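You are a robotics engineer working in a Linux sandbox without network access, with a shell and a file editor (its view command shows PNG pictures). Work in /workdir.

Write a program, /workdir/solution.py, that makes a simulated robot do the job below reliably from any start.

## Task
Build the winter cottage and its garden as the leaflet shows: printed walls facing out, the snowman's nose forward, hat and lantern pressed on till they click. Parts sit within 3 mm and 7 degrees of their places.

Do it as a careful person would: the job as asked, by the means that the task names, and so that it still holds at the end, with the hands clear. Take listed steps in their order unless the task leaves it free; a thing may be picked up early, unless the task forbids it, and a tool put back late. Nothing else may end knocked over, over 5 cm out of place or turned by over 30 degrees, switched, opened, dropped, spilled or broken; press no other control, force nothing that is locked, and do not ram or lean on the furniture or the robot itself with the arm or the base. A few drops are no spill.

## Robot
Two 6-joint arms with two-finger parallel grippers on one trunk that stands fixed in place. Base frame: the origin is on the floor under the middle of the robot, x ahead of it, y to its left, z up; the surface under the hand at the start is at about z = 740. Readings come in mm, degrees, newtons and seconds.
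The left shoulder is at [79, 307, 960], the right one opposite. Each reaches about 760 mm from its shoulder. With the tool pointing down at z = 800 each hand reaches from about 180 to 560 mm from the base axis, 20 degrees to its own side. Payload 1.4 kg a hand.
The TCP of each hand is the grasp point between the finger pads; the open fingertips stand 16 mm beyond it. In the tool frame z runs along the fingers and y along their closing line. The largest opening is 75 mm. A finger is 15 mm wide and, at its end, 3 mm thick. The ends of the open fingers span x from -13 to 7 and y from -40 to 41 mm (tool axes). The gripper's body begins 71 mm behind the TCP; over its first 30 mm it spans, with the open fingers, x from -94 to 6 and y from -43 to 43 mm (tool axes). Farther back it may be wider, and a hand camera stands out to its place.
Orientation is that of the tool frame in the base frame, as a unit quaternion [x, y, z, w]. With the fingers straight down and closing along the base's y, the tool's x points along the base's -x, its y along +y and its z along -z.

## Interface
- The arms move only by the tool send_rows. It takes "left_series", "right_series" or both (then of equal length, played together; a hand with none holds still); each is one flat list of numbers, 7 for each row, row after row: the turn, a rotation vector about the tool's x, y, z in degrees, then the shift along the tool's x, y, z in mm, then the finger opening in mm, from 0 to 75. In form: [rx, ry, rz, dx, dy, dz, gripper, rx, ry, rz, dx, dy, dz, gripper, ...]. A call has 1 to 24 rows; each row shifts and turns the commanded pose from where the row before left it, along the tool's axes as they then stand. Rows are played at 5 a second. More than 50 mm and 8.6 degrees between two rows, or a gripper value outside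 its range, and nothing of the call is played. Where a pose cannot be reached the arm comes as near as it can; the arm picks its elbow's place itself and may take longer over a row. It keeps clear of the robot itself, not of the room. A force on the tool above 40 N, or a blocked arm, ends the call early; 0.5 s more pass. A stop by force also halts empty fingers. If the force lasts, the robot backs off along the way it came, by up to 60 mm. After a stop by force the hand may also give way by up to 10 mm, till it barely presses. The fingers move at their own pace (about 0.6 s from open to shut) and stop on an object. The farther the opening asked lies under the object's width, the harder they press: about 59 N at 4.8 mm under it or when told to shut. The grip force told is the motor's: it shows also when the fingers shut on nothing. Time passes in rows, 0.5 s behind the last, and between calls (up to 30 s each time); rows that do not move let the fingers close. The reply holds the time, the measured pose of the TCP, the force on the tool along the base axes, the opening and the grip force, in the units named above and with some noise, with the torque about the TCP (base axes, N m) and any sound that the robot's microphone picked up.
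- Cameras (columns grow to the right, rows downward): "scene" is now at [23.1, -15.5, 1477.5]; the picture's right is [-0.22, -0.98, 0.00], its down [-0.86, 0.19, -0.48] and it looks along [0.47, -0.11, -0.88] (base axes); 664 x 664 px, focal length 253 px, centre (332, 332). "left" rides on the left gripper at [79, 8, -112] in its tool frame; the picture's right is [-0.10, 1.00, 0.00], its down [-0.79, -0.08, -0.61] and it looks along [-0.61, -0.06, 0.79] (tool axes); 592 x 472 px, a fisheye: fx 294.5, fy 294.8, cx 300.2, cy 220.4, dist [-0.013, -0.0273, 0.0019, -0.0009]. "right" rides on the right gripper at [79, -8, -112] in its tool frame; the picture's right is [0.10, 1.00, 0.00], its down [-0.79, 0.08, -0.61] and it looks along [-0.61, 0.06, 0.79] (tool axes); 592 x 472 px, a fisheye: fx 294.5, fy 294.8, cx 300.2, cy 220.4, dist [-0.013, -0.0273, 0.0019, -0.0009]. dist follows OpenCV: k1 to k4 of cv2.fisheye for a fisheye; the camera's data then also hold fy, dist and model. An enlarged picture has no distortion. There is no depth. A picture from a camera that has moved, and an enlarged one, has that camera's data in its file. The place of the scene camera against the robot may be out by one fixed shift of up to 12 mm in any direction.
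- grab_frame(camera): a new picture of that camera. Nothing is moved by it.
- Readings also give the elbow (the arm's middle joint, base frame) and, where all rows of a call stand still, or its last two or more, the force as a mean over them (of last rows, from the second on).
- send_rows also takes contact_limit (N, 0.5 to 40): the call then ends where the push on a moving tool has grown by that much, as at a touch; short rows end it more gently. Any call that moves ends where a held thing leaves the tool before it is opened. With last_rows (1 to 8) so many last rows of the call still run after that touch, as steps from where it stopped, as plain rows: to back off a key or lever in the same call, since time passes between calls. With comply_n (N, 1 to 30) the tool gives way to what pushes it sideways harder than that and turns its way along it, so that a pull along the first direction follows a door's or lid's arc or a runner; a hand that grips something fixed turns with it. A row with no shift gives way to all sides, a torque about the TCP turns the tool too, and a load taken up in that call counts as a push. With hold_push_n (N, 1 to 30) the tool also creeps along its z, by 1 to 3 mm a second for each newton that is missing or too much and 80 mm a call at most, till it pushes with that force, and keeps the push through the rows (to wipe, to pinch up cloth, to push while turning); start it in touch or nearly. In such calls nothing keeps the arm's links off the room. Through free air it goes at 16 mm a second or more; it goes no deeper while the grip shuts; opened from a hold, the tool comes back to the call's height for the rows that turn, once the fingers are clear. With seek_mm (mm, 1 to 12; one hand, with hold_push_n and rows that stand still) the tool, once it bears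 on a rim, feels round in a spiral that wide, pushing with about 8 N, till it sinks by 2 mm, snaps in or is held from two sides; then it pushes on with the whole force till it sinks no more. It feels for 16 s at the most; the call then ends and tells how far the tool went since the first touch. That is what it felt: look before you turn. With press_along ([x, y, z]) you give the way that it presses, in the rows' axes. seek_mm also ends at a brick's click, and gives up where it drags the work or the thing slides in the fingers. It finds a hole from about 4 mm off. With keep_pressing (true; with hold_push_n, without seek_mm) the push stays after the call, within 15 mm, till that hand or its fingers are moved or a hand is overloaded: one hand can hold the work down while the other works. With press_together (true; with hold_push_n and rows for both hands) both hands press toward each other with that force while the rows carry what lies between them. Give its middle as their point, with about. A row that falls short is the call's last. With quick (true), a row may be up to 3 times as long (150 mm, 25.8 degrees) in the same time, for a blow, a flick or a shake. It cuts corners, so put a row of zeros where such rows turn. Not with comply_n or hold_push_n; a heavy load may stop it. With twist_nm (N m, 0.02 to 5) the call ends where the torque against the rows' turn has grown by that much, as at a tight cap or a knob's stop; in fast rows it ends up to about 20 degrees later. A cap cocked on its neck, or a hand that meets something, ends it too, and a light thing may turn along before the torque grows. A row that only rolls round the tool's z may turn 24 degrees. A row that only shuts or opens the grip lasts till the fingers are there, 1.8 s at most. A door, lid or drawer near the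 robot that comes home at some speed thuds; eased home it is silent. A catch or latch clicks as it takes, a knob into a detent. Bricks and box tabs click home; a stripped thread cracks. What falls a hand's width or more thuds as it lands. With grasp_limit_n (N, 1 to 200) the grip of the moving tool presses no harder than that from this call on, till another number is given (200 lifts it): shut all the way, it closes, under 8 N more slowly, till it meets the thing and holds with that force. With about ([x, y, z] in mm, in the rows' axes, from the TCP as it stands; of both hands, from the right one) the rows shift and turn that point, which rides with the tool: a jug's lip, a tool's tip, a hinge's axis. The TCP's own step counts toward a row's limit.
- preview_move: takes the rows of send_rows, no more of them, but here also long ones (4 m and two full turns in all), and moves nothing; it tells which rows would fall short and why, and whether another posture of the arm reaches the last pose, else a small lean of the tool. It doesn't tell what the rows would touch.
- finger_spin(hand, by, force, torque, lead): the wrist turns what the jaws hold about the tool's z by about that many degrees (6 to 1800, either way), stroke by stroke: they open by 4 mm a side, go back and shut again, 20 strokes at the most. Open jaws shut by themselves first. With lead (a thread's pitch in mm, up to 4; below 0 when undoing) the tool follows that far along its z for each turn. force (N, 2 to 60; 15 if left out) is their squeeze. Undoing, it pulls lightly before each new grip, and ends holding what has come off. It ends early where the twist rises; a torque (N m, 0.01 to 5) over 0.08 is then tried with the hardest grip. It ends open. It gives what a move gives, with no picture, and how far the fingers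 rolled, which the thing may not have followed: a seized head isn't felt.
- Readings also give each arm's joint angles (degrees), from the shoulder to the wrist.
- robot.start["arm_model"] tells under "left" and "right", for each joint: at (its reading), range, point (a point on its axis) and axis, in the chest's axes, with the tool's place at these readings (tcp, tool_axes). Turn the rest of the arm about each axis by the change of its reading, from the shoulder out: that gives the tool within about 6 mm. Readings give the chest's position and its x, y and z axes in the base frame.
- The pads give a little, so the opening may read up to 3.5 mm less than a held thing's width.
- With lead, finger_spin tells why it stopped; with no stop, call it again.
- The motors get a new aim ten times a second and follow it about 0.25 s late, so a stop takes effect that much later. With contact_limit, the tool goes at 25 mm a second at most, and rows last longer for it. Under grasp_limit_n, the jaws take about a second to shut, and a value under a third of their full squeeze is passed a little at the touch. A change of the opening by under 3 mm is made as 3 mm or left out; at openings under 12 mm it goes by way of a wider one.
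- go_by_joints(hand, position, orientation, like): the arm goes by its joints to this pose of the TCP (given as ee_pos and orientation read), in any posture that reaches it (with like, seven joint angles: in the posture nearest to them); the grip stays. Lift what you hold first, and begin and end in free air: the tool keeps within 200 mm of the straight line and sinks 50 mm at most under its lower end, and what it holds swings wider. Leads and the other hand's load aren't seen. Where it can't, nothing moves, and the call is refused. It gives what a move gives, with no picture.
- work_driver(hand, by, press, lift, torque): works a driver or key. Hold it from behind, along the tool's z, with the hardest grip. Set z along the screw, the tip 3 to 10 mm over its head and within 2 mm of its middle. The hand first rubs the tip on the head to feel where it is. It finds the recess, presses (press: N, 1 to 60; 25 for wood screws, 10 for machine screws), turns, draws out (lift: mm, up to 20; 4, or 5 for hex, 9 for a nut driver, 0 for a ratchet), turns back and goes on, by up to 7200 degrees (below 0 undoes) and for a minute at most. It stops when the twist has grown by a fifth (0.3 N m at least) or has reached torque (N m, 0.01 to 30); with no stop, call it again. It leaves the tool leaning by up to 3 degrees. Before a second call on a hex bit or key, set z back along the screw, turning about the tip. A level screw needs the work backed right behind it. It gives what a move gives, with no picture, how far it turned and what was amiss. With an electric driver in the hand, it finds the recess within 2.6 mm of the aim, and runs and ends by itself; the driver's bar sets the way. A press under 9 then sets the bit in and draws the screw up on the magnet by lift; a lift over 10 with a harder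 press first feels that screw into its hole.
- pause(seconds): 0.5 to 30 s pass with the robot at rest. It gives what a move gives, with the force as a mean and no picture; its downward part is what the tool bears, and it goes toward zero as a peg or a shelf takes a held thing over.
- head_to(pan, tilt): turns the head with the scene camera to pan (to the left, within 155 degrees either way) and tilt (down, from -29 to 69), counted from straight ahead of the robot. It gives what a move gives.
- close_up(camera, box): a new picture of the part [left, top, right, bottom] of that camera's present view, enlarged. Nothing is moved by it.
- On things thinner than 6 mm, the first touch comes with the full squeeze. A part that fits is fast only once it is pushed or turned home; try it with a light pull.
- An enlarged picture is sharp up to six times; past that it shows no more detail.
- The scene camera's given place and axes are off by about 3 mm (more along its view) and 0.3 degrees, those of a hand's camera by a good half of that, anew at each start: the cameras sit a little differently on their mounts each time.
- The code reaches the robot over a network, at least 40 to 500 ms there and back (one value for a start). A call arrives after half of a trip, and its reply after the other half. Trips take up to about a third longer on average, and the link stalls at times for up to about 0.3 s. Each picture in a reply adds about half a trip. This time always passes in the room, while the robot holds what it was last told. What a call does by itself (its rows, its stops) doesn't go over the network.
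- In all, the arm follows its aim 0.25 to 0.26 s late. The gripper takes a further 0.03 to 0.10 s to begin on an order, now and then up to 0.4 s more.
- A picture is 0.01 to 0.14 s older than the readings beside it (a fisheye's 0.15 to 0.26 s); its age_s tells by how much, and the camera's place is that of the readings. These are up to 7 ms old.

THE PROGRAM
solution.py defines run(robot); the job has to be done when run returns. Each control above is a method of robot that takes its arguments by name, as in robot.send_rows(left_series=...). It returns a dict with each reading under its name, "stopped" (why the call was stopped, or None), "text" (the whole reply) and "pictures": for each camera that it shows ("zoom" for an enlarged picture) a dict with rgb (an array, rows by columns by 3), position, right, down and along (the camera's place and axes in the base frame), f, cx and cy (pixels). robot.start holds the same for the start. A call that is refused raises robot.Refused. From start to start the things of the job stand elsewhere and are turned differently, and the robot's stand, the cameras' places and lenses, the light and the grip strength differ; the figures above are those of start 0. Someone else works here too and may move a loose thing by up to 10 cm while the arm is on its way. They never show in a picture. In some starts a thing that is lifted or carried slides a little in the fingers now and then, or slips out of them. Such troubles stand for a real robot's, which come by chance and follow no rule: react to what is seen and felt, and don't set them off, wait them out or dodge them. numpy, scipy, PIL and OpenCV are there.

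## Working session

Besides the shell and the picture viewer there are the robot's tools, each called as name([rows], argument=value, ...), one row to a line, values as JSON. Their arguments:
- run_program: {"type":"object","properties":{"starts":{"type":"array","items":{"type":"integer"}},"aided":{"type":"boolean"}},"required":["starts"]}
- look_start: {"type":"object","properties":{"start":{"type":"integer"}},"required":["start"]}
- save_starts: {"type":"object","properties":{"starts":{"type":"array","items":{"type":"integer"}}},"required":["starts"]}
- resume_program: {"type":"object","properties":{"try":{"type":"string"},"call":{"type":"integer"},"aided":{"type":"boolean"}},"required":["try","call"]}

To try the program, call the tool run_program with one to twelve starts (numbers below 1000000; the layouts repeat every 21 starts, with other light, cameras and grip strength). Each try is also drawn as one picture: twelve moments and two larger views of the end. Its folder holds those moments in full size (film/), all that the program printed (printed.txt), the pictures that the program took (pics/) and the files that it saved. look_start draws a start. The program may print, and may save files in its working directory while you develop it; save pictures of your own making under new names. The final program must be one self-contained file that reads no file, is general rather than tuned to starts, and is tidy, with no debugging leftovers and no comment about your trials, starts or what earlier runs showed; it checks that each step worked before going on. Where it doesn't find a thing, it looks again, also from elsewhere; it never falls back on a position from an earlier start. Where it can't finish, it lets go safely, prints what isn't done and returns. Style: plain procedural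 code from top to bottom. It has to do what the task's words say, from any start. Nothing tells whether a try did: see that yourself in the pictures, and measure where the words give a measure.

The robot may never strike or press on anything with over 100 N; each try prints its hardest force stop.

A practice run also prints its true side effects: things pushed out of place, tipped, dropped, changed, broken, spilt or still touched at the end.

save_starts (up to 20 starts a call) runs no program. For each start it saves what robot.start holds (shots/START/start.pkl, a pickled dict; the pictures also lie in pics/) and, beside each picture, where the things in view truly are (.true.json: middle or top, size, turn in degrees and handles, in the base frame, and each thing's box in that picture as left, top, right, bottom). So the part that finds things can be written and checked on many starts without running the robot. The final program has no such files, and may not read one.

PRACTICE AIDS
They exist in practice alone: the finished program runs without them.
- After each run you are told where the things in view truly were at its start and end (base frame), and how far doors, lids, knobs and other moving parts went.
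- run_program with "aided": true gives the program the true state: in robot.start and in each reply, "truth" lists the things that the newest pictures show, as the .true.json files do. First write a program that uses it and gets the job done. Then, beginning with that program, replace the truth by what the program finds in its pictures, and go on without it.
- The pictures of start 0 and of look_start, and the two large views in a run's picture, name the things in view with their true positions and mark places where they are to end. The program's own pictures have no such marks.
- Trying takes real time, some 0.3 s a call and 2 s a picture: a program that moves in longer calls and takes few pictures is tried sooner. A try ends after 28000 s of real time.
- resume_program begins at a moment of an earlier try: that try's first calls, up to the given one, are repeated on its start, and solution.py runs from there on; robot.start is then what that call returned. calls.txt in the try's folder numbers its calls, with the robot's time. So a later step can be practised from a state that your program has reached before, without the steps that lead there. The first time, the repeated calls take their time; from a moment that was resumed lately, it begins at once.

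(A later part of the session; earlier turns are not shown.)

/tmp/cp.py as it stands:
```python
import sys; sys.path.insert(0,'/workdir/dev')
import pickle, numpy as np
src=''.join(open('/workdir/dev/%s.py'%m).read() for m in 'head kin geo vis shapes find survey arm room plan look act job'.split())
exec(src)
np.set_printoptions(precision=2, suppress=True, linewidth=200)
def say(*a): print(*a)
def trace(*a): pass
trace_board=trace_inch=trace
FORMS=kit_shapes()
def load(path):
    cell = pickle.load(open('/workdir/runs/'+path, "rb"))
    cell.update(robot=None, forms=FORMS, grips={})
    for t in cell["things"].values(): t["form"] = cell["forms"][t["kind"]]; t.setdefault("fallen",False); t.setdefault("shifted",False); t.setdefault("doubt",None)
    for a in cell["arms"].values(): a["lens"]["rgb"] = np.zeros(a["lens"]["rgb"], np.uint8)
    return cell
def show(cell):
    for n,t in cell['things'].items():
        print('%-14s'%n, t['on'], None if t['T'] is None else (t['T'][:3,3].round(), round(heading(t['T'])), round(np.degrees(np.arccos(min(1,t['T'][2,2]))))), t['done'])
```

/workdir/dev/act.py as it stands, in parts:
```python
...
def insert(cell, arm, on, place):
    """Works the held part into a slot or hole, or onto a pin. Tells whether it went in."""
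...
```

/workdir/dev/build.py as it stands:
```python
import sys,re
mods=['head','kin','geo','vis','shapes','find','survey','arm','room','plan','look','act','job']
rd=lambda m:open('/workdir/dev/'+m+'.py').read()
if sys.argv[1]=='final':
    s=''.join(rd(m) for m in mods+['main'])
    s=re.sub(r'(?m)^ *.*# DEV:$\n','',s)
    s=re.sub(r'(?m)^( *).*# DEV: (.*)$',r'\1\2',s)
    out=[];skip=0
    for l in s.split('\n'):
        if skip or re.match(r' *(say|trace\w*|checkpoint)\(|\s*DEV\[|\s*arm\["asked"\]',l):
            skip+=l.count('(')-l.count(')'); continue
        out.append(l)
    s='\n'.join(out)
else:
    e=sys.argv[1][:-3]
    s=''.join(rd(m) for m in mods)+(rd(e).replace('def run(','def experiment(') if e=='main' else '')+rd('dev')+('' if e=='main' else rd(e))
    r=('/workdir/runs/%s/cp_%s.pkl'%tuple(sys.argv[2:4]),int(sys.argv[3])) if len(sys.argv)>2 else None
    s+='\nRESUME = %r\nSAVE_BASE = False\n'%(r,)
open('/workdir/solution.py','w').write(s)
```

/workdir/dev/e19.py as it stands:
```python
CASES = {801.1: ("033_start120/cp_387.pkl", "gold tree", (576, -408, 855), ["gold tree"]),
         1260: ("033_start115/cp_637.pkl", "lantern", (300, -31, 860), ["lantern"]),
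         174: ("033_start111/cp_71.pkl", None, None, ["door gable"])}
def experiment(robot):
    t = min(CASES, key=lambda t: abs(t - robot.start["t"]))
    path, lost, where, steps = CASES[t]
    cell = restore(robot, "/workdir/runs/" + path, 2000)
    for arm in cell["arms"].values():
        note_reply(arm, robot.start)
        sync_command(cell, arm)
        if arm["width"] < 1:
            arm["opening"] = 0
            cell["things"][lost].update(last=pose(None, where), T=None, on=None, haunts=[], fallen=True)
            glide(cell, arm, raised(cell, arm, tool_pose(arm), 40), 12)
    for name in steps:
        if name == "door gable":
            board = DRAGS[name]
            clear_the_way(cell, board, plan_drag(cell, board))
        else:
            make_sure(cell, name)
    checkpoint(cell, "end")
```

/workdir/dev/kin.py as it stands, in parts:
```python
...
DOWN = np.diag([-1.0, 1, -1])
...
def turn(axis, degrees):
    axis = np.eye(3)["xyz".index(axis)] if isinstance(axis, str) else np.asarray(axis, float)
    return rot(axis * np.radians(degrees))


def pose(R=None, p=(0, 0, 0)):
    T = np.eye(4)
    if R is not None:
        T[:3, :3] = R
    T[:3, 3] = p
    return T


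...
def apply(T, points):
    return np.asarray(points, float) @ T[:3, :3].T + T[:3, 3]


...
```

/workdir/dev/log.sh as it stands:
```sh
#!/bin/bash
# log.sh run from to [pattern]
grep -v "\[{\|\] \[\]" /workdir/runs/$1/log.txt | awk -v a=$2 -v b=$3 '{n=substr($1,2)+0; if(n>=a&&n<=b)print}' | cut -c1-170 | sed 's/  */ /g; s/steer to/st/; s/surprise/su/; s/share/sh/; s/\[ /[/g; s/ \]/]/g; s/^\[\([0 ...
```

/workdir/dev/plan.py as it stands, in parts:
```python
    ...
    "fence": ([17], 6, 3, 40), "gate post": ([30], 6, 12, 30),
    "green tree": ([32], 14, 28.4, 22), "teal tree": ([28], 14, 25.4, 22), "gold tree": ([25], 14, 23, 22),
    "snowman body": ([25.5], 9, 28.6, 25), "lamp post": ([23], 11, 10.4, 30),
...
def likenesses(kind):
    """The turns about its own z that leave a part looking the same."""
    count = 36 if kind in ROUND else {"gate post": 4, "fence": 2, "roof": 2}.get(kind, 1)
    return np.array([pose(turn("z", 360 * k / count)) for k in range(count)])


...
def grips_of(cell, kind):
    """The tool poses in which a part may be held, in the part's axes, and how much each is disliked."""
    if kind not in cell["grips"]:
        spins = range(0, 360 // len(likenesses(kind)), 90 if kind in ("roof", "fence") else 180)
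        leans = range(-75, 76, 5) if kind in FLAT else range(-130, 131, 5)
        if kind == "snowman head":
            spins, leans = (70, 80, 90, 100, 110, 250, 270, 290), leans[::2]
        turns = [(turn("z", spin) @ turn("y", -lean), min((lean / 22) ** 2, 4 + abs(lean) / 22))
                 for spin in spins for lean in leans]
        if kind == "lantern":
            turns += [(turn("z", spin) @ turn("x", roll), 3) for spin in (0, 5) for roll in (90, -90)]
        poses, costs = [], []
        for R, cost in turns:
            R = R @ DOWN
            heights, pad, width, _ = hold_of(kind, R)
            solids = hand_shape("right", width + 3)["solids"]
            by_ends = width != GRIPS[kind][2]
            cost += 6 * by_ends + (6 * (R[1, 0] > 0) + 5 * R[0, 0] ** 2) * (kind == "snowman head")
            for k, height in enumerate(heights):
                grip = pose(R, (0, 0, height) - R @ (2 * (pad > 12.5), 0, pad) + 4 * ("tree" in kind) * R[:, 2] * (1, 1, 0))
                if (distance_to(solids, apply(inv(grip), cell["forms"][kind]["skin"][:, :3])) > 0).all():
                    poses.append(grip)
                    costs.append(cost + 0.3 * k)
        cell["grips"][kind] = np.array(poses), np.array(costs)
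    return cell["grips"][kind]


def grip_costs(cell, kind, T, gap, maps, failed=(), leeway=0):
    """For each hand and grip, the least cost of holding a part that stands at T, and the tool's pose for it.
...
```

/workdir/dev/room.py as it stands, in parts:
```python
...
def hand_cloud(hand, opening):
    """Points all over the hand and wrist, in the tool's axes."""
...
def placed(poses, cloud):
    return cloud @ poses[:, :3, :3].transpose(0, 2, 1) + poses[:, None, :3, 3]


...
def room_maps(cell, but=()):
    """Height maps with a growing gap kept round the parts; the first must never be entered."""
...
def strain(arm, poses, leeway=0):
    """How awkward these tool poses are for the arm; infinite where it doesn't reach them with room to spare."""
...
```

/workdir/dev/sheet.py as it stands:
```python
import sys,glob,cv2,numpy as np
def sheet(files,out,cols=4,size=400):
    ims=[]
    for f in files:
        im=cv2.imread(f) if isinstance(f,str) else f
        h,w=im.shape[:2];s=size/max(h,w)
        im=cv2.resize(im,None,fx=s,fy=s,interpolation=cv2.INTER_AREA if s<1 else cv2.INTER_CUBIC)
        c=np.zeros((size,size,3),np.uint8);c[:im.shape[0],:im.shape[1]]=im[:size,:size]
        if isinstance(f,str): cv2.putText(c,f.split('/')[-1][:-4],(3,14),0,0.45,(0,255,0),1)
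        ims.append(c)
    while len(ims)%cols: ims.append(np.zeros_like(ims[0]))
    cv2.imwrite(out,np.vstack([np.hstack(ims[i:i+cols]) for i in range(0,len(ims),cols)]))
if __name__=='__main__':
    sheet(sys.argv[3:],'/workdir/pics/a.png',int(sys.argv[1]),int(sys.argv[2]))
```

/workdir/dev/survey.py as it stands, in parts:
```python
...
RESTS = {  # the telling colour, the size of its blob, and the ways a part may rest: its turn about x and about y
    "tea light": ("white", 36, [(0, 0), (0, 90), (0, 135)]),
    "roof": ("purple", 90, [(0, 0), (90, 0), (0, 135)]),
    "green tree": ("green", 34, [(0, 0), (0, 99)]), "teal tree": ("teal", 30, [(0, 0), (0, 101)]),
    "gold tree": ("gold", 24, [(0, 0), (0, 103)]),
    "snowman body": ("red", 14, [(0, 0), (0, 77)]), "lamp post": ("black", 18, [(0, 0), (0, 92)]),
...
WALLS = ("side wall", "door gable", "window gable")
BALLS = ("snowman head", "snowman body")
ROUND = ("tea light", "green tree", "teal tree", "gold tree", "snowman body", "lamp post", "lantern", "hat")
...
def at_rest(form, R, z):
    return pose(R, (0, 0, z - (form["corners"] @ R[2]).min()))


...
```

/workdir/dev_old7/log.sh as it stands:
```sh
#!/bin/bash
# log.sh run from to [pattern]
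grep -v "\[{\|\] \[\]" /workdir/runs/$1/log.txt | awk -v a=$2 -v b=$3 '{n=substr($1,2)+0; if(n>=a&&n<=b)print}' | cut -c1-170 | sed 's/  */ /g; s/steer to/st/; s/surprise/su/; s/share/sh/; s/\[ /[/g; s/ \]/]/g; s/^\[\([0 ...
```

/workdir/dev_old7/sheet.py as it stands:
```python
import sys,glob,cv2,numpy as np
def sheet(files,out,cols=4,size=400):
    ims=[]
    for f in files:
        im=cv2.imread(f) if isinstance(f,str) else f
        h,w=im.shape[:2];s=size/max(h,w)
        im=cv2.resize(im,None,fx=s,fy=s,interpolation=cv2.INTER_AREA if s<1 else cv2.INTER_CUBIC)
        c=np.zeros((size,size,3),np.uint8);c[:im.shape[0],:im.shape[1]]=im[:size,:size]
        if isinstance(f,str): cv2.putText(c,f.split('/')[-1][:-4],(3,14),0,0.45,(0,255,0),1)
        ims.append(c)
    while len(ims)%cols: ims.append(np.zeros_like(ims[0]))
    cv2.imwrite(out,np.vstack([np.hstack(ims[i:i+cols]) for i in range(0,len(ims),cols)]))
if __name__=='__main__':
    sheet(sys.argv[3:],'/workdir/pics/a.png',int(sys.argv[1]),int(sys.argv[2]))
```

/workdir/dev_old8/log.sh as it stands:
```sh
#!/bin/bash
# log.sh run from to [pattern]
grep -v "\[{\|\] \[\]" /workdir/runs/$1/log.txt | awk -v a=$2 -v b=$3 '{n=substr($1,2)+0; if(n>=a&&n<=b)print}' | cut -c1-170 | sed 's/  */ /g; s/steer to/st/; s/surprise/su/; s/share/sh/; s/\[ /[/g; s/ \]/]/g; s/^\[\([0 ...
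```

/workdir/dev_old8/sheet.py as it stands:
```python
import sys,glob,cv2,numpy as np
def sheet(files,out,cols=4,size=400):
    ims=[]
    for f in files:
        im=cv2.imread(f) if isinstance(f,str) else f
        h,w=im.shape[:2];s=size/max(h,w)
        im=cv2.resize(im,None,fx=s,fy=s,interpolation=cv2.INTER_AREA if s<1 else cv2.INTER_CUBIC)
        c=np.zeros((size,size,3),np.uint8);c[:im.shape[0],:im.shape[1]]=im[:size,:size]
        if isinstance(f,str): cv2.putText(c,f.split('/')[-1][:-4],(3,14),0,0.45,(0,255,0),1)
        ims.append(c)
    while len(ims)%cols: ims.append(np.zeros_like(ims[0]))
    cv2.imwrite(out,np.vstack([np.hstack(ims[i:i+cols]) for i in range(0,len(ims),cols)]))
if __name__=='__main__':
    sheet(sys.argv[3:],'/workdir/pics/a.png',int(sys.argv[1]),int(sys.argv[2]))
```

```bash
cd /workdir; dev/log.sh 034_start120 2000 2200 | grep -v "fit base\|fit rack\|fit holder\|ASTRAY" | cut -c1-150; ls runs/034_start120/*.jpg | grep gold | head -20; python3 dev/sheet.py 5 330 $(ls runs/034_start120/*.jpg | grep gold | head -15)
```

```text
2013 search gold tree None 0.4 [651.66 -417.56 762.5] None
2017 fit gold tree sh 0.43 n 123 col 0.30 su 1.0 d [0.5 -2.6 1.7] [0.3 -2.7 4.1]
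2017 fit gold tree sh 0.42 n 130 col 0.35 su 0.8 d [-0.6 -1.1 -1.6] [-0.5 -3.5 2.9]
2017 other gold tree 0.39 against 0.22 [45. 14. 149.]
2020 fit gold tree sh 0.52 n 199 col 0.72 su 1.0 d [-3. -0.6 1.1] [0.6 -0.3 -4.]
2020 fit gold tree sh 0.47 n 182 col 0.68 su 1.6 d [2.2 -0.6 4.8] [-1.4 -3.2 -5.9]
2020 fit gold tree sh 0.51 n 182 col 0.71 su 0.4 d [0.2 -0.6 0.] [0.4 0.3 -0.7]
2020 plan gold tree right None 56.4 [-8. 63. 71. 0. 108. 30.]
2023 fit gold tree sh 0.50 n 106 col 0.38 su 1.8 d [1.5 1.6 1.4] [0.2 -0.2 -0.8]
2023 fit gold tree sh 0.55 n 108 col 0.43 su 2.4 d [0.6 3.1 -0.9] [-0.5 -0.7 -0.6]
2023 fit gold tree sh 0.60 n 110 col 0.38 su 0.8 d [-0.8 1.2 -0.2] [-0.7 -0.7 -0.6]
2024 inch 1.82 [-1.2 -1.3 0.2 0.1 -0. -0.1]
2025 inch 0.73 [-0. 0.1 0.5 0.4 -0.2 -0.2] asked [0. 0. 0. 0. -0.4 0.49] got [0.06 0.02 -0.05 -0.12 -0.29 0.5]
2026 gripped gold tree 0.0 39.1
2027 MISSED gold tree
2028 plan gold tree right None 62.4 [-7. 62. 73. -2. 111. 31.]
2031 fit gold tree sh 0.29 n 102 col 0.51 su 1.9 d [1.6 -0.1 2.7] [0.1 -0.3 -0.5]
2031 fit gold tree sh 0.32 n 109 col 0.39 su 1.3 d [1. -0.1 1.6] [-0.1 -0.5 -0.8]
2031 other gold tree 0.39 against 0.25 [17. 17. 10.]
2031 plan gold tree right None 64.3 [-7. 75. 47. 17. 121. 40.]
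2034 fit gold tree sh 0.57 n 106 col 0.60 su 1.1 d [-3.4 2.1 1.] [0.8 0.9 1.4]
2034 fit gold tree sh 0.59 n 109 col 0.57 su 0.4 d [-0.2 0.6 1.3] [-0. -0.2 -0.4]
2034 fit gold tree sh 0.60 n 104 col 0.62 su 0.2 d [0.2 -0.1 -0.2] [-0.1 -0. 0.4]
2035 inch 0.93 [-0.2 0.8 0.4 0. 0. 0.1]
2036 STOPPED stopped in row 1 (right hand): the held thing left the tool; the commanded pose is now the measured one
2038 gripped gold tree 0.0 32.1
2039 MISSED gold tree
2042 plan gold tree right goal 64.8 [-5. 80. 36. 24. 128. 37.]
2045 fit gold tree sh 0.27 n 95 col 0.34 su 0.9 d [-0.8 -0.5 -1.] [-0.1 0.1 0.4]
2045 fit gold tree sh 0.32 n 98 col 0.33 su 1.2 d [0.7 -0.7 1.8] [-0.1 -0.1 -0.]
2045 other gold tree 0.37 against 0.17 [37. 37. 15.]
2045 plan gold tree right None 73.6 [-11. 82. 34. 18. 110. 22.]
2048 fit gold tree sh 0.51 n 108 col 0.66 su 1.5 d [-2.7 5.3 0.3] [0.6 -0.1 -1.8]
2048 fit gold tree sh 0.58 n 108 col 0.63 su 0.9 d [-3.1 1. 1.7] [0.5 0.4 -0.5]
2048 fit gold tree sh 0.59 n 106 col 0.65 su 1.1 d [-1.4 0.9 0.4] [-0.8 -1. -0.7]
2049 inch 1.05 [0.6 -0.6 -0.5 -0.1 -0.1 0.1]
2050 STOPPED stopped in row 1 (right hand): the held thing left the tool; the commanded pose is now the measured one
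2052 gripped gold tree 0.0 29.1
2053 MISSED gold tree
2054 plan gold tree right None 74.7 [-13. 76. 46. 9. 104. 24.]
2057 fit gold tree sh 0.54 n 100 col 0.62 su 1.4 d [1.2 -0.1 1.1] [0.7 0.7 0.]
2057 fit gold tree sh 0.37 n 105 col 0.42 su 2.8 d [1.6 -2.2 4.4] [-0.2 -0.3 0.2]
2057 fit gold tree sh 0.56 n 102 col 0.64 su 0.6 d [-0.8 0.5 0.4] [-0.4 -0.5 -1.]
2058 inch 1.41 [0.3 -0.5 1.2 -0.1 -0. -0.1]
2059 inch 1.88 [-0.3 -1.5 1. -0. -0.1 -0.1] asked [0. 0. 0. 0.26 -0.17 0.] got [-0.11 -0.28 0.63 -0.36 -0.1 -0.]
2060 inch 0.91 [-0.5 -0.6 -0.3 -0.2 0.1 0.3] asked [0. 0. 0. 0. -0.65 -0.65] got [0.06 -0.05 0.38 -0.34 -0.39 -0.9]
2061 gripped gold tree 0.0 38.6
2062 MISSED gold tree
2063 plan gold tree right goal 68.3 [-10. 87. 24. 20. 115. 20.]
2066 fit gold tree sh 0.27 n 95 col 0.40 su 0.8 d [0.8 0.2 1.2] [-0.1 -0.3 -0.1]
2066 fit gold tree sh 0.32 n 92 col 0.14 su 1.6 d [0.7 -0.4 2.7] [0.2 0.1 0.3]
2066 other gold tree 0.30 against 0.19 [24. 40. 148.]
2066 NO PLAN gold tree
2077 search gold tree None 0.57 [739.71 -534.7 756.25] None
2080 fit gold tree sh 0.55 n 185 col 0.55 su 1.0 d [3.2 1.9 0.3] [-2.7 -0.9 -0.]
2080 fit gold tree sh 0.61 n 184 col 0.54 su 0.5 d [0.4 -0.7 -0.6] [-2.8 -0.9 0.2]
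2084 fit gold tree sh 0.61 n 149 col 0.50 su 1.9 d [1.1 0.1 -1.] [1.2 0.7 1.8]
2084 fit gold tree sh 0.66 n 150 col 0.52 su 1.9 d [1.4 0.2 -0.4] [1.3 1.1 1.5]
2084 NO PLAN gold tree
2084 RESULT gold tree False
2085 CHECKPOINT end cpu 93 MB 220
runs/034_start120/fit_2017_gold_tree.jpg
runs/034_start120/fit_2020_gold_tree.jpg
runs/034_start120/fit_2023_gold_tree.jpg
runs/034_start120/fit_2031_gold_tree.jpg
runs/034_start120/fit_2034_gold_tree.jpg
runs/034_start120/fit_2045_gold_tree.jpg
runs/034_start120/fit_2048_gold_tree.jpg
runs/034_start120/fit_2057_gold_tree.jpg
runs/034_start120/fit_2066_gold_tree.jpg
runs/034_start120/fit_2080_gold_tree.jpg
runs/034_start120/fit_2084_gold_tree.jpg
```

View /workdir/pics/a.png

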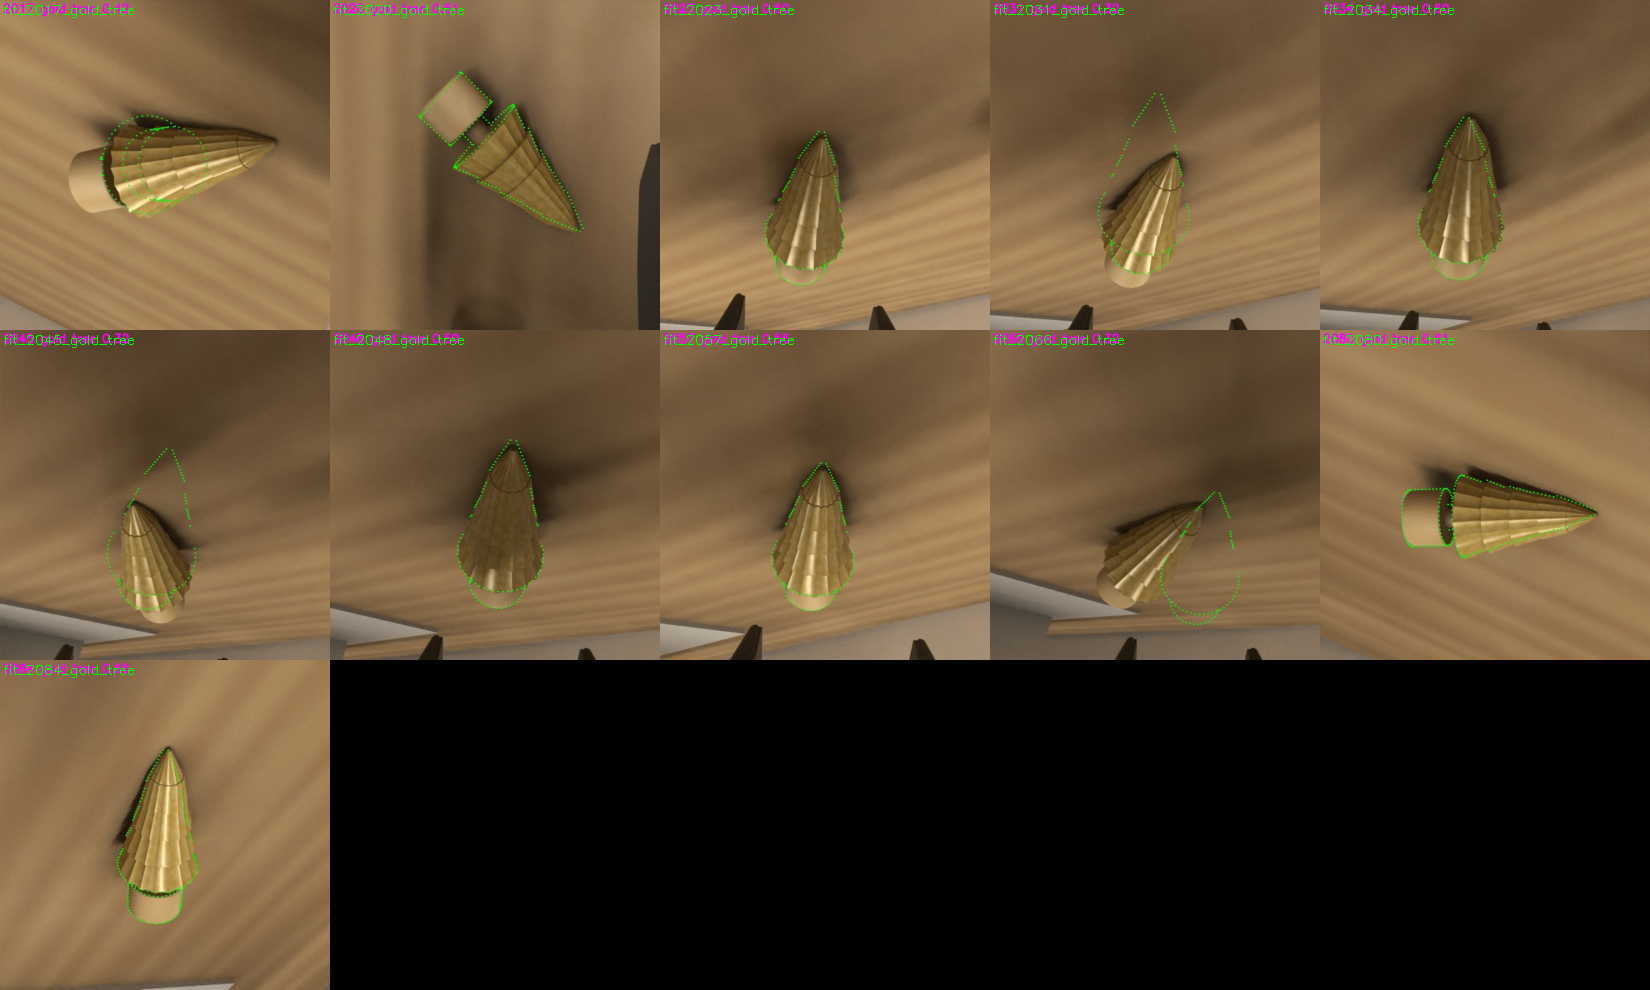

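```bash
cd /workdir; grep -n -i "tree" -A6 dev/shapes.py | sed -n 1,40p; grep -n "def hand_shape" -A22 dev/shapes.py; grep -h "gripped .* tree" runs/03[13]*/log.txt | awk '{print $4, $6, $7}' | sort | awk '{printf "%s %s/%s; ", substr($1,1,2),$2,$3}'
```

```text
8:HOLES = {"green tree": (-94, 56), "teal tree": (94, 56), "gold tree": (-78, -16), "lamp post": (-38, -38),
9-         "snowman body": (70, -34)}
10-GATE = [(-23, -76), (23, -76)]
11-RECESS = (0, 35)
12-RACK_SLOTS = [(x, y) for x in (-52, 52) for y in (-60, -20, 20, 60)]
13-HOLDER_HOLES = [(-60, 55), (0, 55), (60, 55), (-60, -5), (0, -5)]
14-HOLDER_POSTS = [(-60, -59), (0, -59)]
--
112:def tree_shape(colour, radius, height):
113-    levels = np.linspace(18.5, height - 12.7, 5)
114-    tiers = [[(low * radius, z0), (high * radius, z1)] for low, high, z0, z1
115-             in zip((1.05, 0.92, 0.73, 0.56), (0.83, 0.66, 0.54, 0.4), levels, levels[1:])]
116-    tiers.append([(5.5, levels[-1]), (0.5, height)])
117-    return turned_shape([(FOOT, ""), (tube(4, 13, 18.5), "")] + [(tier, colour) for tier in tiers],
118-                        FOOT[1:] + [tiers[0][0]], step=2.5)
--
152:        "green tree": tree_shape("green", 15.8, 97.4), "teal tree": tree_shape("teal", 14.4, 79.4),
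153:        "gold tree": tree_shape("gold", 12.2, 61),
154-        "tea light": turned_shape([(tube(18, 0, 17), "white"), ([(2, 17), (4, 24), (3, 30), (0.5, 36)], "orange")],
155-                                  [(18, 0), (18, 17)]),
156-        "snowman body": turned_shape([(FOOT, "white"), (tube(9.6, 37, 39.5), "red"), (tube(2, 39.5, 63.5), "")],
157-                                     [FOOT[1], (9.6, 37), (9.6, 39.5), (2, 63.5)], globes=[(14.3, 25.5, 13, 37)]),
158-        "lamp post": turned_shape([(profile, "black") for profile in (
159-            FOOT, [(5.2, 13), (5.2, 25), (3.3, 30)], tube(3.3, 30, 60.2), [(3.3, 60.2), (4.8, 62.2), (4.8, 64)],
--
192:    for name in ("green tree", "teal tree", "gold tree", "snowman body", "lamp post"):
193-        steps[name] = "base", pose(None, HOLES[name] + (-PEG_DEPTH,))
194-    for name, on, height in (("lantern", "lamp post", 64), ("snowman head", "snowman body", 39.5),
195-                             ("hat", "snowman body", 56.5)):
196-        steps[name] = on, pose(None, (0, 0, height))
197-    for k, place in enumerate(GATE):
198-        steps["gate post %d" % (k + 1)] = "base", pose(None, place + (-PEG_DEPTH,))
175:def hand_shape(hand, opening):
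176-    y = 8 * SIDE[hand]
177-    pieces = finger_corners(-1, opening) + finger_corners(1, opening)
178-    pieces += [box(-94, 6, -43, 43, -88, -66), np.vstack([ring(30, z, 8, (-44, 0)) for z in (-145, -88)]),
179-               box(-20, 72, y - 8, y + 8, -128, -117)]
180-    return whole([solid(corners) for corners in pieces], [], [], None, [])
181-
182-
183-def building_steps():
184-    """The parts in the leaflet's order, each with what it sits on and its pose on that."""
185-    def slot(name):
186-        x, y, angle = SLOTS[name]
187-        return "base", pose(turn("z", angle), (x, y, 0))
188-
189-    steps = {"tea light": ("base", pose(None, RECESS + (-RECESS_DEPTH,))),
190-             "door gable": slot("door"), "window gable": slot("back"),
191-             "side wall 1": slot("right"), "side wall 2": slot("left"), "roof": ("base", pose(None, RECESS + (49.1,)))}
192-    for name in ("green tree", "teal tree", "gold tree", "snowman body", "lamp post"):
193-        steps[name] = "base", pose(None, HOLES[name] + (-PEG_DEPTH,))
194-    for name, on, height in (("lantern", "lamp post", 64), ("snowman head", "snowman body", 39.5),
195-                             ("hat", "snowman body", 56.5)):
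196-        steps[name] = on, pose(None, (0, 0, height))
197-    for k, place in enumerate(GATE):
go 0.0/17.2; go 18.4/19.9; go 19.0/20.7; go 19.4/20.1; go 19.7/17.6; go 19.8/21.1; go 19.8/21.1; go 19.9/20.5; go 20.0/17.1; go 20.0/17.8; go 20.0/19.5; go 20.0/20.0; go 20.1/19.3; go 20.3/17.3; go 20.5/20.9; go 20.6/17.2; go 20.6/17.7; go 20.6/17.9; go 20.7/17.7; go 20.8/20.3; go 20.9/17.5; go 20.9/18.5; go 21.1/19.8; go 21.4/18.9; go 21.4/19.7; go 21.6/17.3; gr 15.4/17.9; gr 20.0/17.9; gr 20.0/18.1; gr 21.3/17.7; gr 21.3/17.9; gr 25.2/17.2; gr 25.4/21.4; gr 25.7/19.2; gr 25.7/20.9; gr 25.8/16.7; gr 25.9/20.6; gr 26.0/17.6; gr 26.0/17.7; gr 26.1/17.2; gr 26.1/17.2; gr 26.1/17.7; gr 26.1/18.1; gr 26.1/19.7; gr 26.2/17.8; gr 26.2/18.5; gr 26.2/19.1; gr 26.3/17.9; gr 26.4/17.1; gr 26.4/18.2; gr 26.4/19.0; gr 26.5/18.2; gr 26.5/19.9; gr 26.6/17.3; gr 26.6/17.8; gr 26.6/17.9; gr 26.7/17.7; gr 26.9/17.9; gr 27.0/17.2; gr 27.2/17.5; gr 27.3/17.1; te 22.1/19.6; te 22.6/17.4; te 22.7/17.9; te 22.7/19.6; te 22.7/20.8; te 22.8/17.1; te 22.9/16.8; te 22.9/17.4; te 22.9/17.6; te 23.1/17.2; te 23.1/17.3; te 23.1/17.9; te 23.1/18.9; te 23.1/19.5; te 23.2/17.0; te 23.2/17.3; te 23.2/17.4; te 23.2/17.7; te 23.2/17.7; te 23.2/18.2; te 23.2/18.6; te 23.2/18.8; te 23.4/17.2; te 23.4/19.0; te 23.5/17.4; te 23.5/17.9; te 23.5/18.5; te 23.8/16.9; te 23.8/20.4; te 24.1/17.2; te 24.1/17.7; te 24.3/18.4; te 24.4/17.3; 
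```

```bash
cd /workdir/dev; cp -r /workdir/dev /workdir/dev_old9 2>/dev/null; grep -n "BALLS" *.py | cut -c1-140; python3 - <<'EOF'
import sys
sys.path.insert(0,'/workdir/dev'); from ed import Ed
e=Ed('plan.py')
e.rep('''"green tree": ([32], 14, 28.4, 22), "teal tree": ([28], 14, 25.4, 22), "gold tree": ([25], 14, 23, 22),''',
'''"green tree": ([18.8], 11, 31.6, 22), "teal tree": ([18.8], 11, 28.8, 22), "gold tree": ([18.8], 11, 24.4, 22),''')
e.rep(''' + 4 * ("tree" in kind) * R[:, 2] * (1, 1, 0))''',''')''')
e=Ed('survey.py')
e.rep('''BALLS = ("snowman head", "snowman body")''','''BULGING = ("snowman head", "snowman body", "green tree", "teal tree", "gold tree")  # the pads don't line these up''')
EOF
sed -i 's/BALLS/BULGING/g' act.py look.py; python3 build.py e19.py; cat /tmp/t3_*.txt | sed 's/np.float64//g' | sort -n | cut -c1-150 | grep -E "^[0-9]+ 1[12][0-9] |FAIL"; grep CHECKPOINT /workdir/runs/031_start100/log.txt /workdir/runs/033_start109/log.txt | grep tree
```

```text
act.py:41:    if kind not in BALLS:
look.py:232:    askew = 1.5 if thing["kind"] in BALLS else 0.7
survey.py:22:BALLS = ("snowman head", "snowman body")
0 126 [([530.0, -129.0], (-89.8)), ([544.0, 137.0], (-91.7)), ([544.0, -368.0], (-90.1))] [] 6s
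1 127 [([502.0, -128.0], (-87.2)), ([547.0, 136.0], (-89.2)), ([543.0, -365.0], (-89.8))] [] 7s
5 110 [([448.0, -56.0], (-91.5)), ([508.0, 211.0], (-99.7)), ([501.0, -308.0], (-89.8))] ['snowman body:10?'] 7s
6 111 [([533.0, 123.0], (2.6)), ([557.0, 352.0], (-95.0)), ([559.0, -179.0], (-92.4))] [] 7s
7 112 [([367.0, -16.0], (-93.3)), ([414.0, 260.0], (-98.0)), ([422.0, -284.0], (-86.7))] ['snowman body:225?', 'tea light:8?', 'snowman head:354?'] 9s
8 113 [([458.0, -72.0], (-98.1)), ([485.0, 212.0], (-91.8)), ([449.0, -319.0], (-90.9))] ['tea light:7?'] 7s
9 114 [([499.0, -69.0], (-88.6)), ([508.0, 208.0], (-86.4)), ([504.0, -317.0], (-89.6))] [] 8s
10 115 [([372.0, -60.0], (-89.7)), ([410.0, 211.0], (-92.0)), ([415.0, -331.0], (-85.0))] ['hat:-1?'] 9s
11 116 [([507.0, -117.0], (-84.9)), ([529.0, 170.0], (-89.5)), ([502.0, -368.0], (-89.8))] ['tea light:8?'] 8s
12 117 [([475.0, -142.0], (-87.3)), ([506.0, 121.0], (-89.3)), ([493.0, -412.0], (-90.2))] [] 8s
13 118 [([477.0, -60.0], (-90.0)), ([505.0, 206.0], (-89.8)), ([502.0, -315.0], (-89.8))] [] 7s
14 119 [([519.0, -114.0], (-90.5)), ([572.0, 144.0], (-91.0)), ([541.0, -369.0], (-90.3))] [] 8s
15 120 [([493.0, -45.0], (-92.1)), ([497.0, 203.0], (-88.4)), ([498.0, -314.0], (-90.0))] ['tea light:5?'] 7s
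16 121 [([438.0, -3.0], (-91.2)), ([501.0, 245.0], (-91.2)), ([495.0, -271.0], (-89.8))] ['snowman body:93?', 'tea light:6?'] 8s
17 122 [([499.0, -67.0], (-94.2)), ([524.0, 203.0], (-94.3)), ([525.0, -334.0], (-95.1))] [] 8s
/workdir/runs/031_start100/log.txt:[355 683s] CHECKPOINT green tree cpu 41 MB 236
/workdir/runs/031_start100/log.txt:[385 736s] CHECKPOINT teal tree cpu 42 MB 236
/workdir/runs/031_start100/log.txt:[411 785s] CHECKPOINT gold tree cpu 44 MB 236
/workdir/runs/033_start109/log.txt:[253 511s] CHECKPOINT green tree cpu 54 MB 238
/workdir/runs/033_start109/log.txt:[362 722s] CHECKPOINT teal tree cpu 65 MB 238
/workdir/runs/033_start109/log.txt:[389 772s] CHECKPOINT gold tree cpu 67 MB 238
```

resume_program(try="033_start120", call=398)

```text
start 120: the program ran to its end; ended at 888 s after 38 calls; force stops 0; side effects: none; picture: runs/035_start120/film.png
truly, at the start (base frame, mm): snowy garden base middle [489.0, -45.0, 749.0], turned -92.0 degrees; door gable middle [511.0, 255.0, 800.0], turned -88.0 degrees; window gable middle [551.0, 256.0, 800.0], turned -88.0 degrees; side wall middle [431.0, 253.0, 780.0], turned -88.0 degrees; side wall middle [471.0, 254.0, 780.0], turned -88.0 degrees; picket fence middle [434.0, 149.0, 767.0], turned -88.0 degrees; picket fence middle [474.0, 150.0, 767.0], turned -88.0 degrees; picket fence middle [514.0, 151.0, 767.0], turned -88.0 degrees; picket fence middle [554.0, 152.0, 767.0], turned -88.0 degrees; cottage roof middle [332.0, 194.0, 778.0], turned -66.0 degrees; battery tea light middle [296.0, -11.0, 758.0], turned 107.0 degrees; green paper tree middle [346.0, -323.0, 788.0], turned 42.0 degrees; teal paper tree middle [360.0, -245.0, 779.0], turned -71.0 degrees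; gold paper tree middle [563.0, -472.0, 770.0], turned 128.0 degrees; snowman body middle [675.0, -349.0, 772.0], turned 51.0 degrees; snowman head middle [267.0, 49.0, 749.0], turned 136.0 degrees
truly, at the end (base frame, mm): snowy garden base middle [489.0, -45.0, 749.0], turned -92.0 degrees; door gable middle [487.0, -46.0, 802.0], turned -92.0 degrees; side wall middle [522.0, -85.0, 782.0], turned -2.0 degrees; picket fence middle [434.0, 148.0, 767.0], turned -88.0 degrees; picket fence middle [474.0, 150.0, 767.0], turned -88.0 degrees; picket fence middle [514.0, 151.0, 767.0], turned -88.0 degrees; picket fence middle [554.0, 152.0, 767.0], turned -88.0 degrees; cottage roof middle [522.0, -47.0, 845.0], turned -92.0 degrees; green paper tree middle [548.0, 46.0, 796.0], turned 50.0 degrees; teal paper tree middle [541.0, -142.0, 787.0], turned -72.0 degrees; gold paper tree middle [667.0, -422.0, 749.0], turned 47.0 degrees; snowman body middle [675.0, -349.0, 772.0], turned 51.0 degrees; snowman head middle [267.0, 49.0, 749.0], turned 136.0 degrees; lamp post middle [288.0, -72.0, 775.0], turned -106.0 degrees; gate post middle [435.0, -255.0, 772.0], turned -90.0 degrees; gate post middle [435.0, -315.0, 772.0], turned -90.0 degrees
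```

```bash
cd /workdir; dev/log.sh 035_start120 2000 2200 | grep -v "fit base\|fit rack\|fit holder\|ASTRAY" | cut -c1-150; cat > /tmp/t5.py <<'EOF'
exec(open('/tmp/cp.py').read())
cell=load('035_start120/cp_2038.pkl')
th=cell['things']['gold tree']; 
T=th['T'] if th['T'] is not None else th['last']
th['T']=T
print(T.round(2),cell['band'])
g,c=grips_of(cell,'gold tree'); print(len(g))
maps=room_maps(cell,['gold tree'])
for lee in (0,1,2,3):
    take,tools=grip_costs(cell,'gold tree',T,11,maps,(),lee)
    print(lee,np.isfinite(take).sum(),np.sort(take.ravel())[:5])
poses=(T@likenesses('gold tree')@g[:,None]).reshape(-1,4,4)
s=strain(cell['arms']['right'],poses,2); print(np.isfinite(s).sum())
ok=np.isfinite(s); P=poses[ok]
low=placed(P,hand_cloud('right',32))[...,2].min(1)
for k in np.argsort(-low)[:10]: print(low[k].round(1),s[ok][k].round(1),P[k][:3,2].round(2),P[k][:3,1].round(2))
EOF
python3 /tmp/t5.py; grep -n "def finger_corners" -A10 dev/shapes.py
```

```text
2013 search gold tree None 0.57 [652.23 -415.12 763.48] None
2017 fit gold tree sh 0.36 n 196 col 0.39 su 1.6 d [0.7 -5. -3.1] [2.2 3.3 0.9]
2017 fit gold tree sh 0.38 n 199 col 0.37 su 2.4 d [0.7 -2.9 -2.2] [9.2 8.1 9.6]
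2017 other gold tree 0.49 against 0.22 [52. 6. 133.]
2020 fit gold tree sh 0.61 n 125 col 0.56 su 1.0 d [3. 0.3 1.7] [2.7 2.1 -1.3]
2020 fit gold tree sh 0.63 n 126 col 0.59 su 1.3 d [2.5 4.2 0.1] [2.3 1.6 -1.5]
2020 fit gold tree sh 0.55 n 132 col 0.59 su 1.2 d [-2.3 1.6 0.5] [-0.6 -0.5 1.3]
2020 NO PLAN gold tree
2030 search gold tree None 0.21 [651.94 -417.41 763.31] None
2034 fit gold tree sh 0.35 n 191 col 0.40 su 1.3 d [0.7 -3. -3.3] [0.7 3.6 -2.8]
2034 fit gold tree sh 0.38 n 200 col 0.32 su 2.1 d [-1.5 -3.1 -2.1] [6.9 4.7 9.5]
2034 other gold tree 0.29 against 0.22 [58. 3. 136.]
2037 fit gold tree sh 0.50 n 184 col 0.70 su 0.4 d [0.2 0.2 -0.] [1.1 1.6 1.6]
2037 fit gold tree sh 0.50 n 184 col 0.70 su 0.4 d [0.2 0.2 -0.] [1.1 1.6 1.6]
2037 fit gold tree sh 0.50 n 183 col 0.69 su 0.5 d [-0.1 0.5 -0.] [0.5 0.5 -0.]
2037 NO PLAN gold tree
2037 RESULT gold tree False
2038 CHECKPOINT end cpu 39 MB 211
[[   0.15   -0.71   -0.69  692.08]
 [  -0.15   -0.71    0.69 -442.78]
 [  -0.98   -0.     -0.21  756.4 ]
 [   0.      0.      0.      1.  ]] (np.float64(-509.1820652613656), np.float64(325.1019545694752))
53
0 4 [0.57 1.59 1.69 6.56  inf]
1 4 [0.32 0.57 1.69 6.56  inf]
2 4 [0.32 0.57 1.69 6.56  inf]
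3 6 [0.32 0.57 1.24 1.69 5.2 ]
221
744.2 10.5 [ 0.43 -0.43 -0.8 ] [0.71 0.71 0.  ]
744.0 3.1 [ 0.48 -0.48 -0.74] [0.71 0.71 0.  ]
743.9 1.1 [ 0.52 -0.52 -0.68] [0.71 0.71 0.  ]
743.8 0.6 [ 0.56 -0.56 -0.61] [0.71 0.71 0.  ]
741.3 6.6 [ 0.49 -0.26 -0.83] [0.67 0.72 0.17]
741.1 1.7 [ 0.54 -0.31 -0.78] [0.67 0.72 0.17]
740.9 0.6 [ 0.58 -0.37 -0.73] [0.67 0.72 0.17]
740.8 6.5 [ 0.42 -0.62 -0.67] [ 0.72  0.67 -0.17]
740.8 0.3 [ 0.62 -0.42 -0.67] [0.67 0.72 0.17]
740.7 2.2 [ 0.46 -0.65 -0.6 ] [ 0.72  0.67 -0.17]
168:def finger_corners(sign, opening):
169-    tip = [(16, -3, 3), (-4, -22, 6), (-30, -46, 13)]
170-    root = [(-30, -46, 13), (-52, -94, 23), (-70, -94, 23)]
171-    return [np.array([(x, sign * (opening / 2 + y), z) for z, back, thick in rows for x in (back, 7)
172-                      for y in (0, thick)], float) for rows in (tip, root)]
173-
174-
175-def hand_shape(hand, opening):
176-    y = 8 * SIDE[hand]
177-    pieces = finger_corners(-1, opening) + finger_corners(1, opening)
178-    pieces += [box(-94, 6, -43, 43, -88, -66), np.vstack([ring(30, z, 8, (-44, 0)) for z in (-145, -88)]),
```

```bash
cd /workdir; cat > /tmp/t6.py <<'EOF'
exec(open('/tmp/cp.py').read())
cloud=hand_cloud('right',35)
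for kind in ('gold tree','green tree'):
  f=FORMS[kind]; b=RESTS[kind][2][1][1]
  for h,pad in ((18.8,11),(18.8,13),(24,11),(28,11),(32,11)):
    out=[]
    for lean in list(range(-75,-34,5))+list(range(35,76,5)):
        R=turn('y',-lean)@DOWN
        g=pose(R,(0,0,h)-R@(0,0,pad))
        lie=max(apply(at_rest(f,turn('y',b),0)@L@g,cloud)[:,2].min() for L in likenesses(kind)[::18])
        up=apply(g,cloud)[:,2].min()
        up8=max(apply(at_rest(f,turn('y',s*8),0)@g,cloud)[:,2].min() for s in (1,-1))
        if lie>-3 and max(up8,up)>-3: out.append('%d: lie %.0f up %.0f up8 %.0f (back %s)'%(lean,lie,up,up8,'low' if R[2,0]>0 else 'high'))
    print(kind,h,pad,out)
EOF
python3 /tmp/t6.py
```

```text
gold tree 18.8 11 ['-50: lie 4 up -13 up8 4 (back low)', '65: lie 4 up -23 up8 0 (back high)']
gold tree 18.8 13 ['-50: lie 5 up -11 up8 5 (back low)', '65: lie 6 up -22 up8 1 (back high)']
gold tree 24 11 ['-55: lie 3 up -17 up8 -1 (back low)', '-50: lie 3 up -8 up8 9 (back low)', '65: lie 3 up -18 up8 5 (back high)']
gold tree 28 11 ['-55: lie 2 up -13 up8 3 (back low)', '-50: lie 2 up -4 up8 13 (back low)', '65: lie 2 up -14 up8 9 (back high)']
gold tree 32 11 ['-60: lie 1 up -18 up8 -2 (back low)', '-55: lie 1 up -9 up8 7 (back low)', '-50: lie 1 up 0 up8 17 (back low)', '65: lie 1 up -10 up8 13 (back high)', '70: lie 4 up -24 up8 -1 (back high)']
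green tree 18.8 11 ['-50: lie 8 up -13 up8 4 (back low)', '-45: lie 6 up -3 up8 14 (back low)', '60: lie 7 up -9 up8 11 (back high)', '65: lie 11 up -23 up8 0 (back high)']
green tree 18.8 13 ['-50: lie 10 up -11 up8 5 (back low)', '-45: lie 7 up -2 up8 15 (back low)', '55: lie -2 up 6 up8 13 (back high)', '60: lie 8 up -8 up8 12 (back high)', '65: lie 13 up -22 up8 1 (back high)']
green tree 24 11 ['-55: lie 8 up -17 up8 -1 (back low)', '-50: lie 8 up -8 up8 9 (back low)', '-45: lie 5 up 2 up8 19 (back low)', '60: lie 6 up -4 up8 16 (back high)', '65: lie 10 up -18 up8 5 (back high)']
green tree 28 11 ['-55: lie 7 up -13 up8 3 (back low)', '-50: lie 7 up -4 up8 13 (back low)', '-45: lie 4 up 6 up8 23 (back low)', '60: lie 5 up 0 up8 20 (back high)', '65: lie 10 up -14 up8 9 (back high)']
green tree 32 11 ['-60: lie 7 up -18 up8 -2 (back low)', '-55: lie 6 up -9 up8 7 (back low)', '-50: lie 6 up 0 up8 17 (back low)', '-45: lie 4 up 10 up8 27 (back low)', '60: lie 5 up 4 up8 24 (back high)', '65: lie 9 up -10 up8 13 (back high)', '70: lie 9 up -24 up8 -1 (back high)']
```

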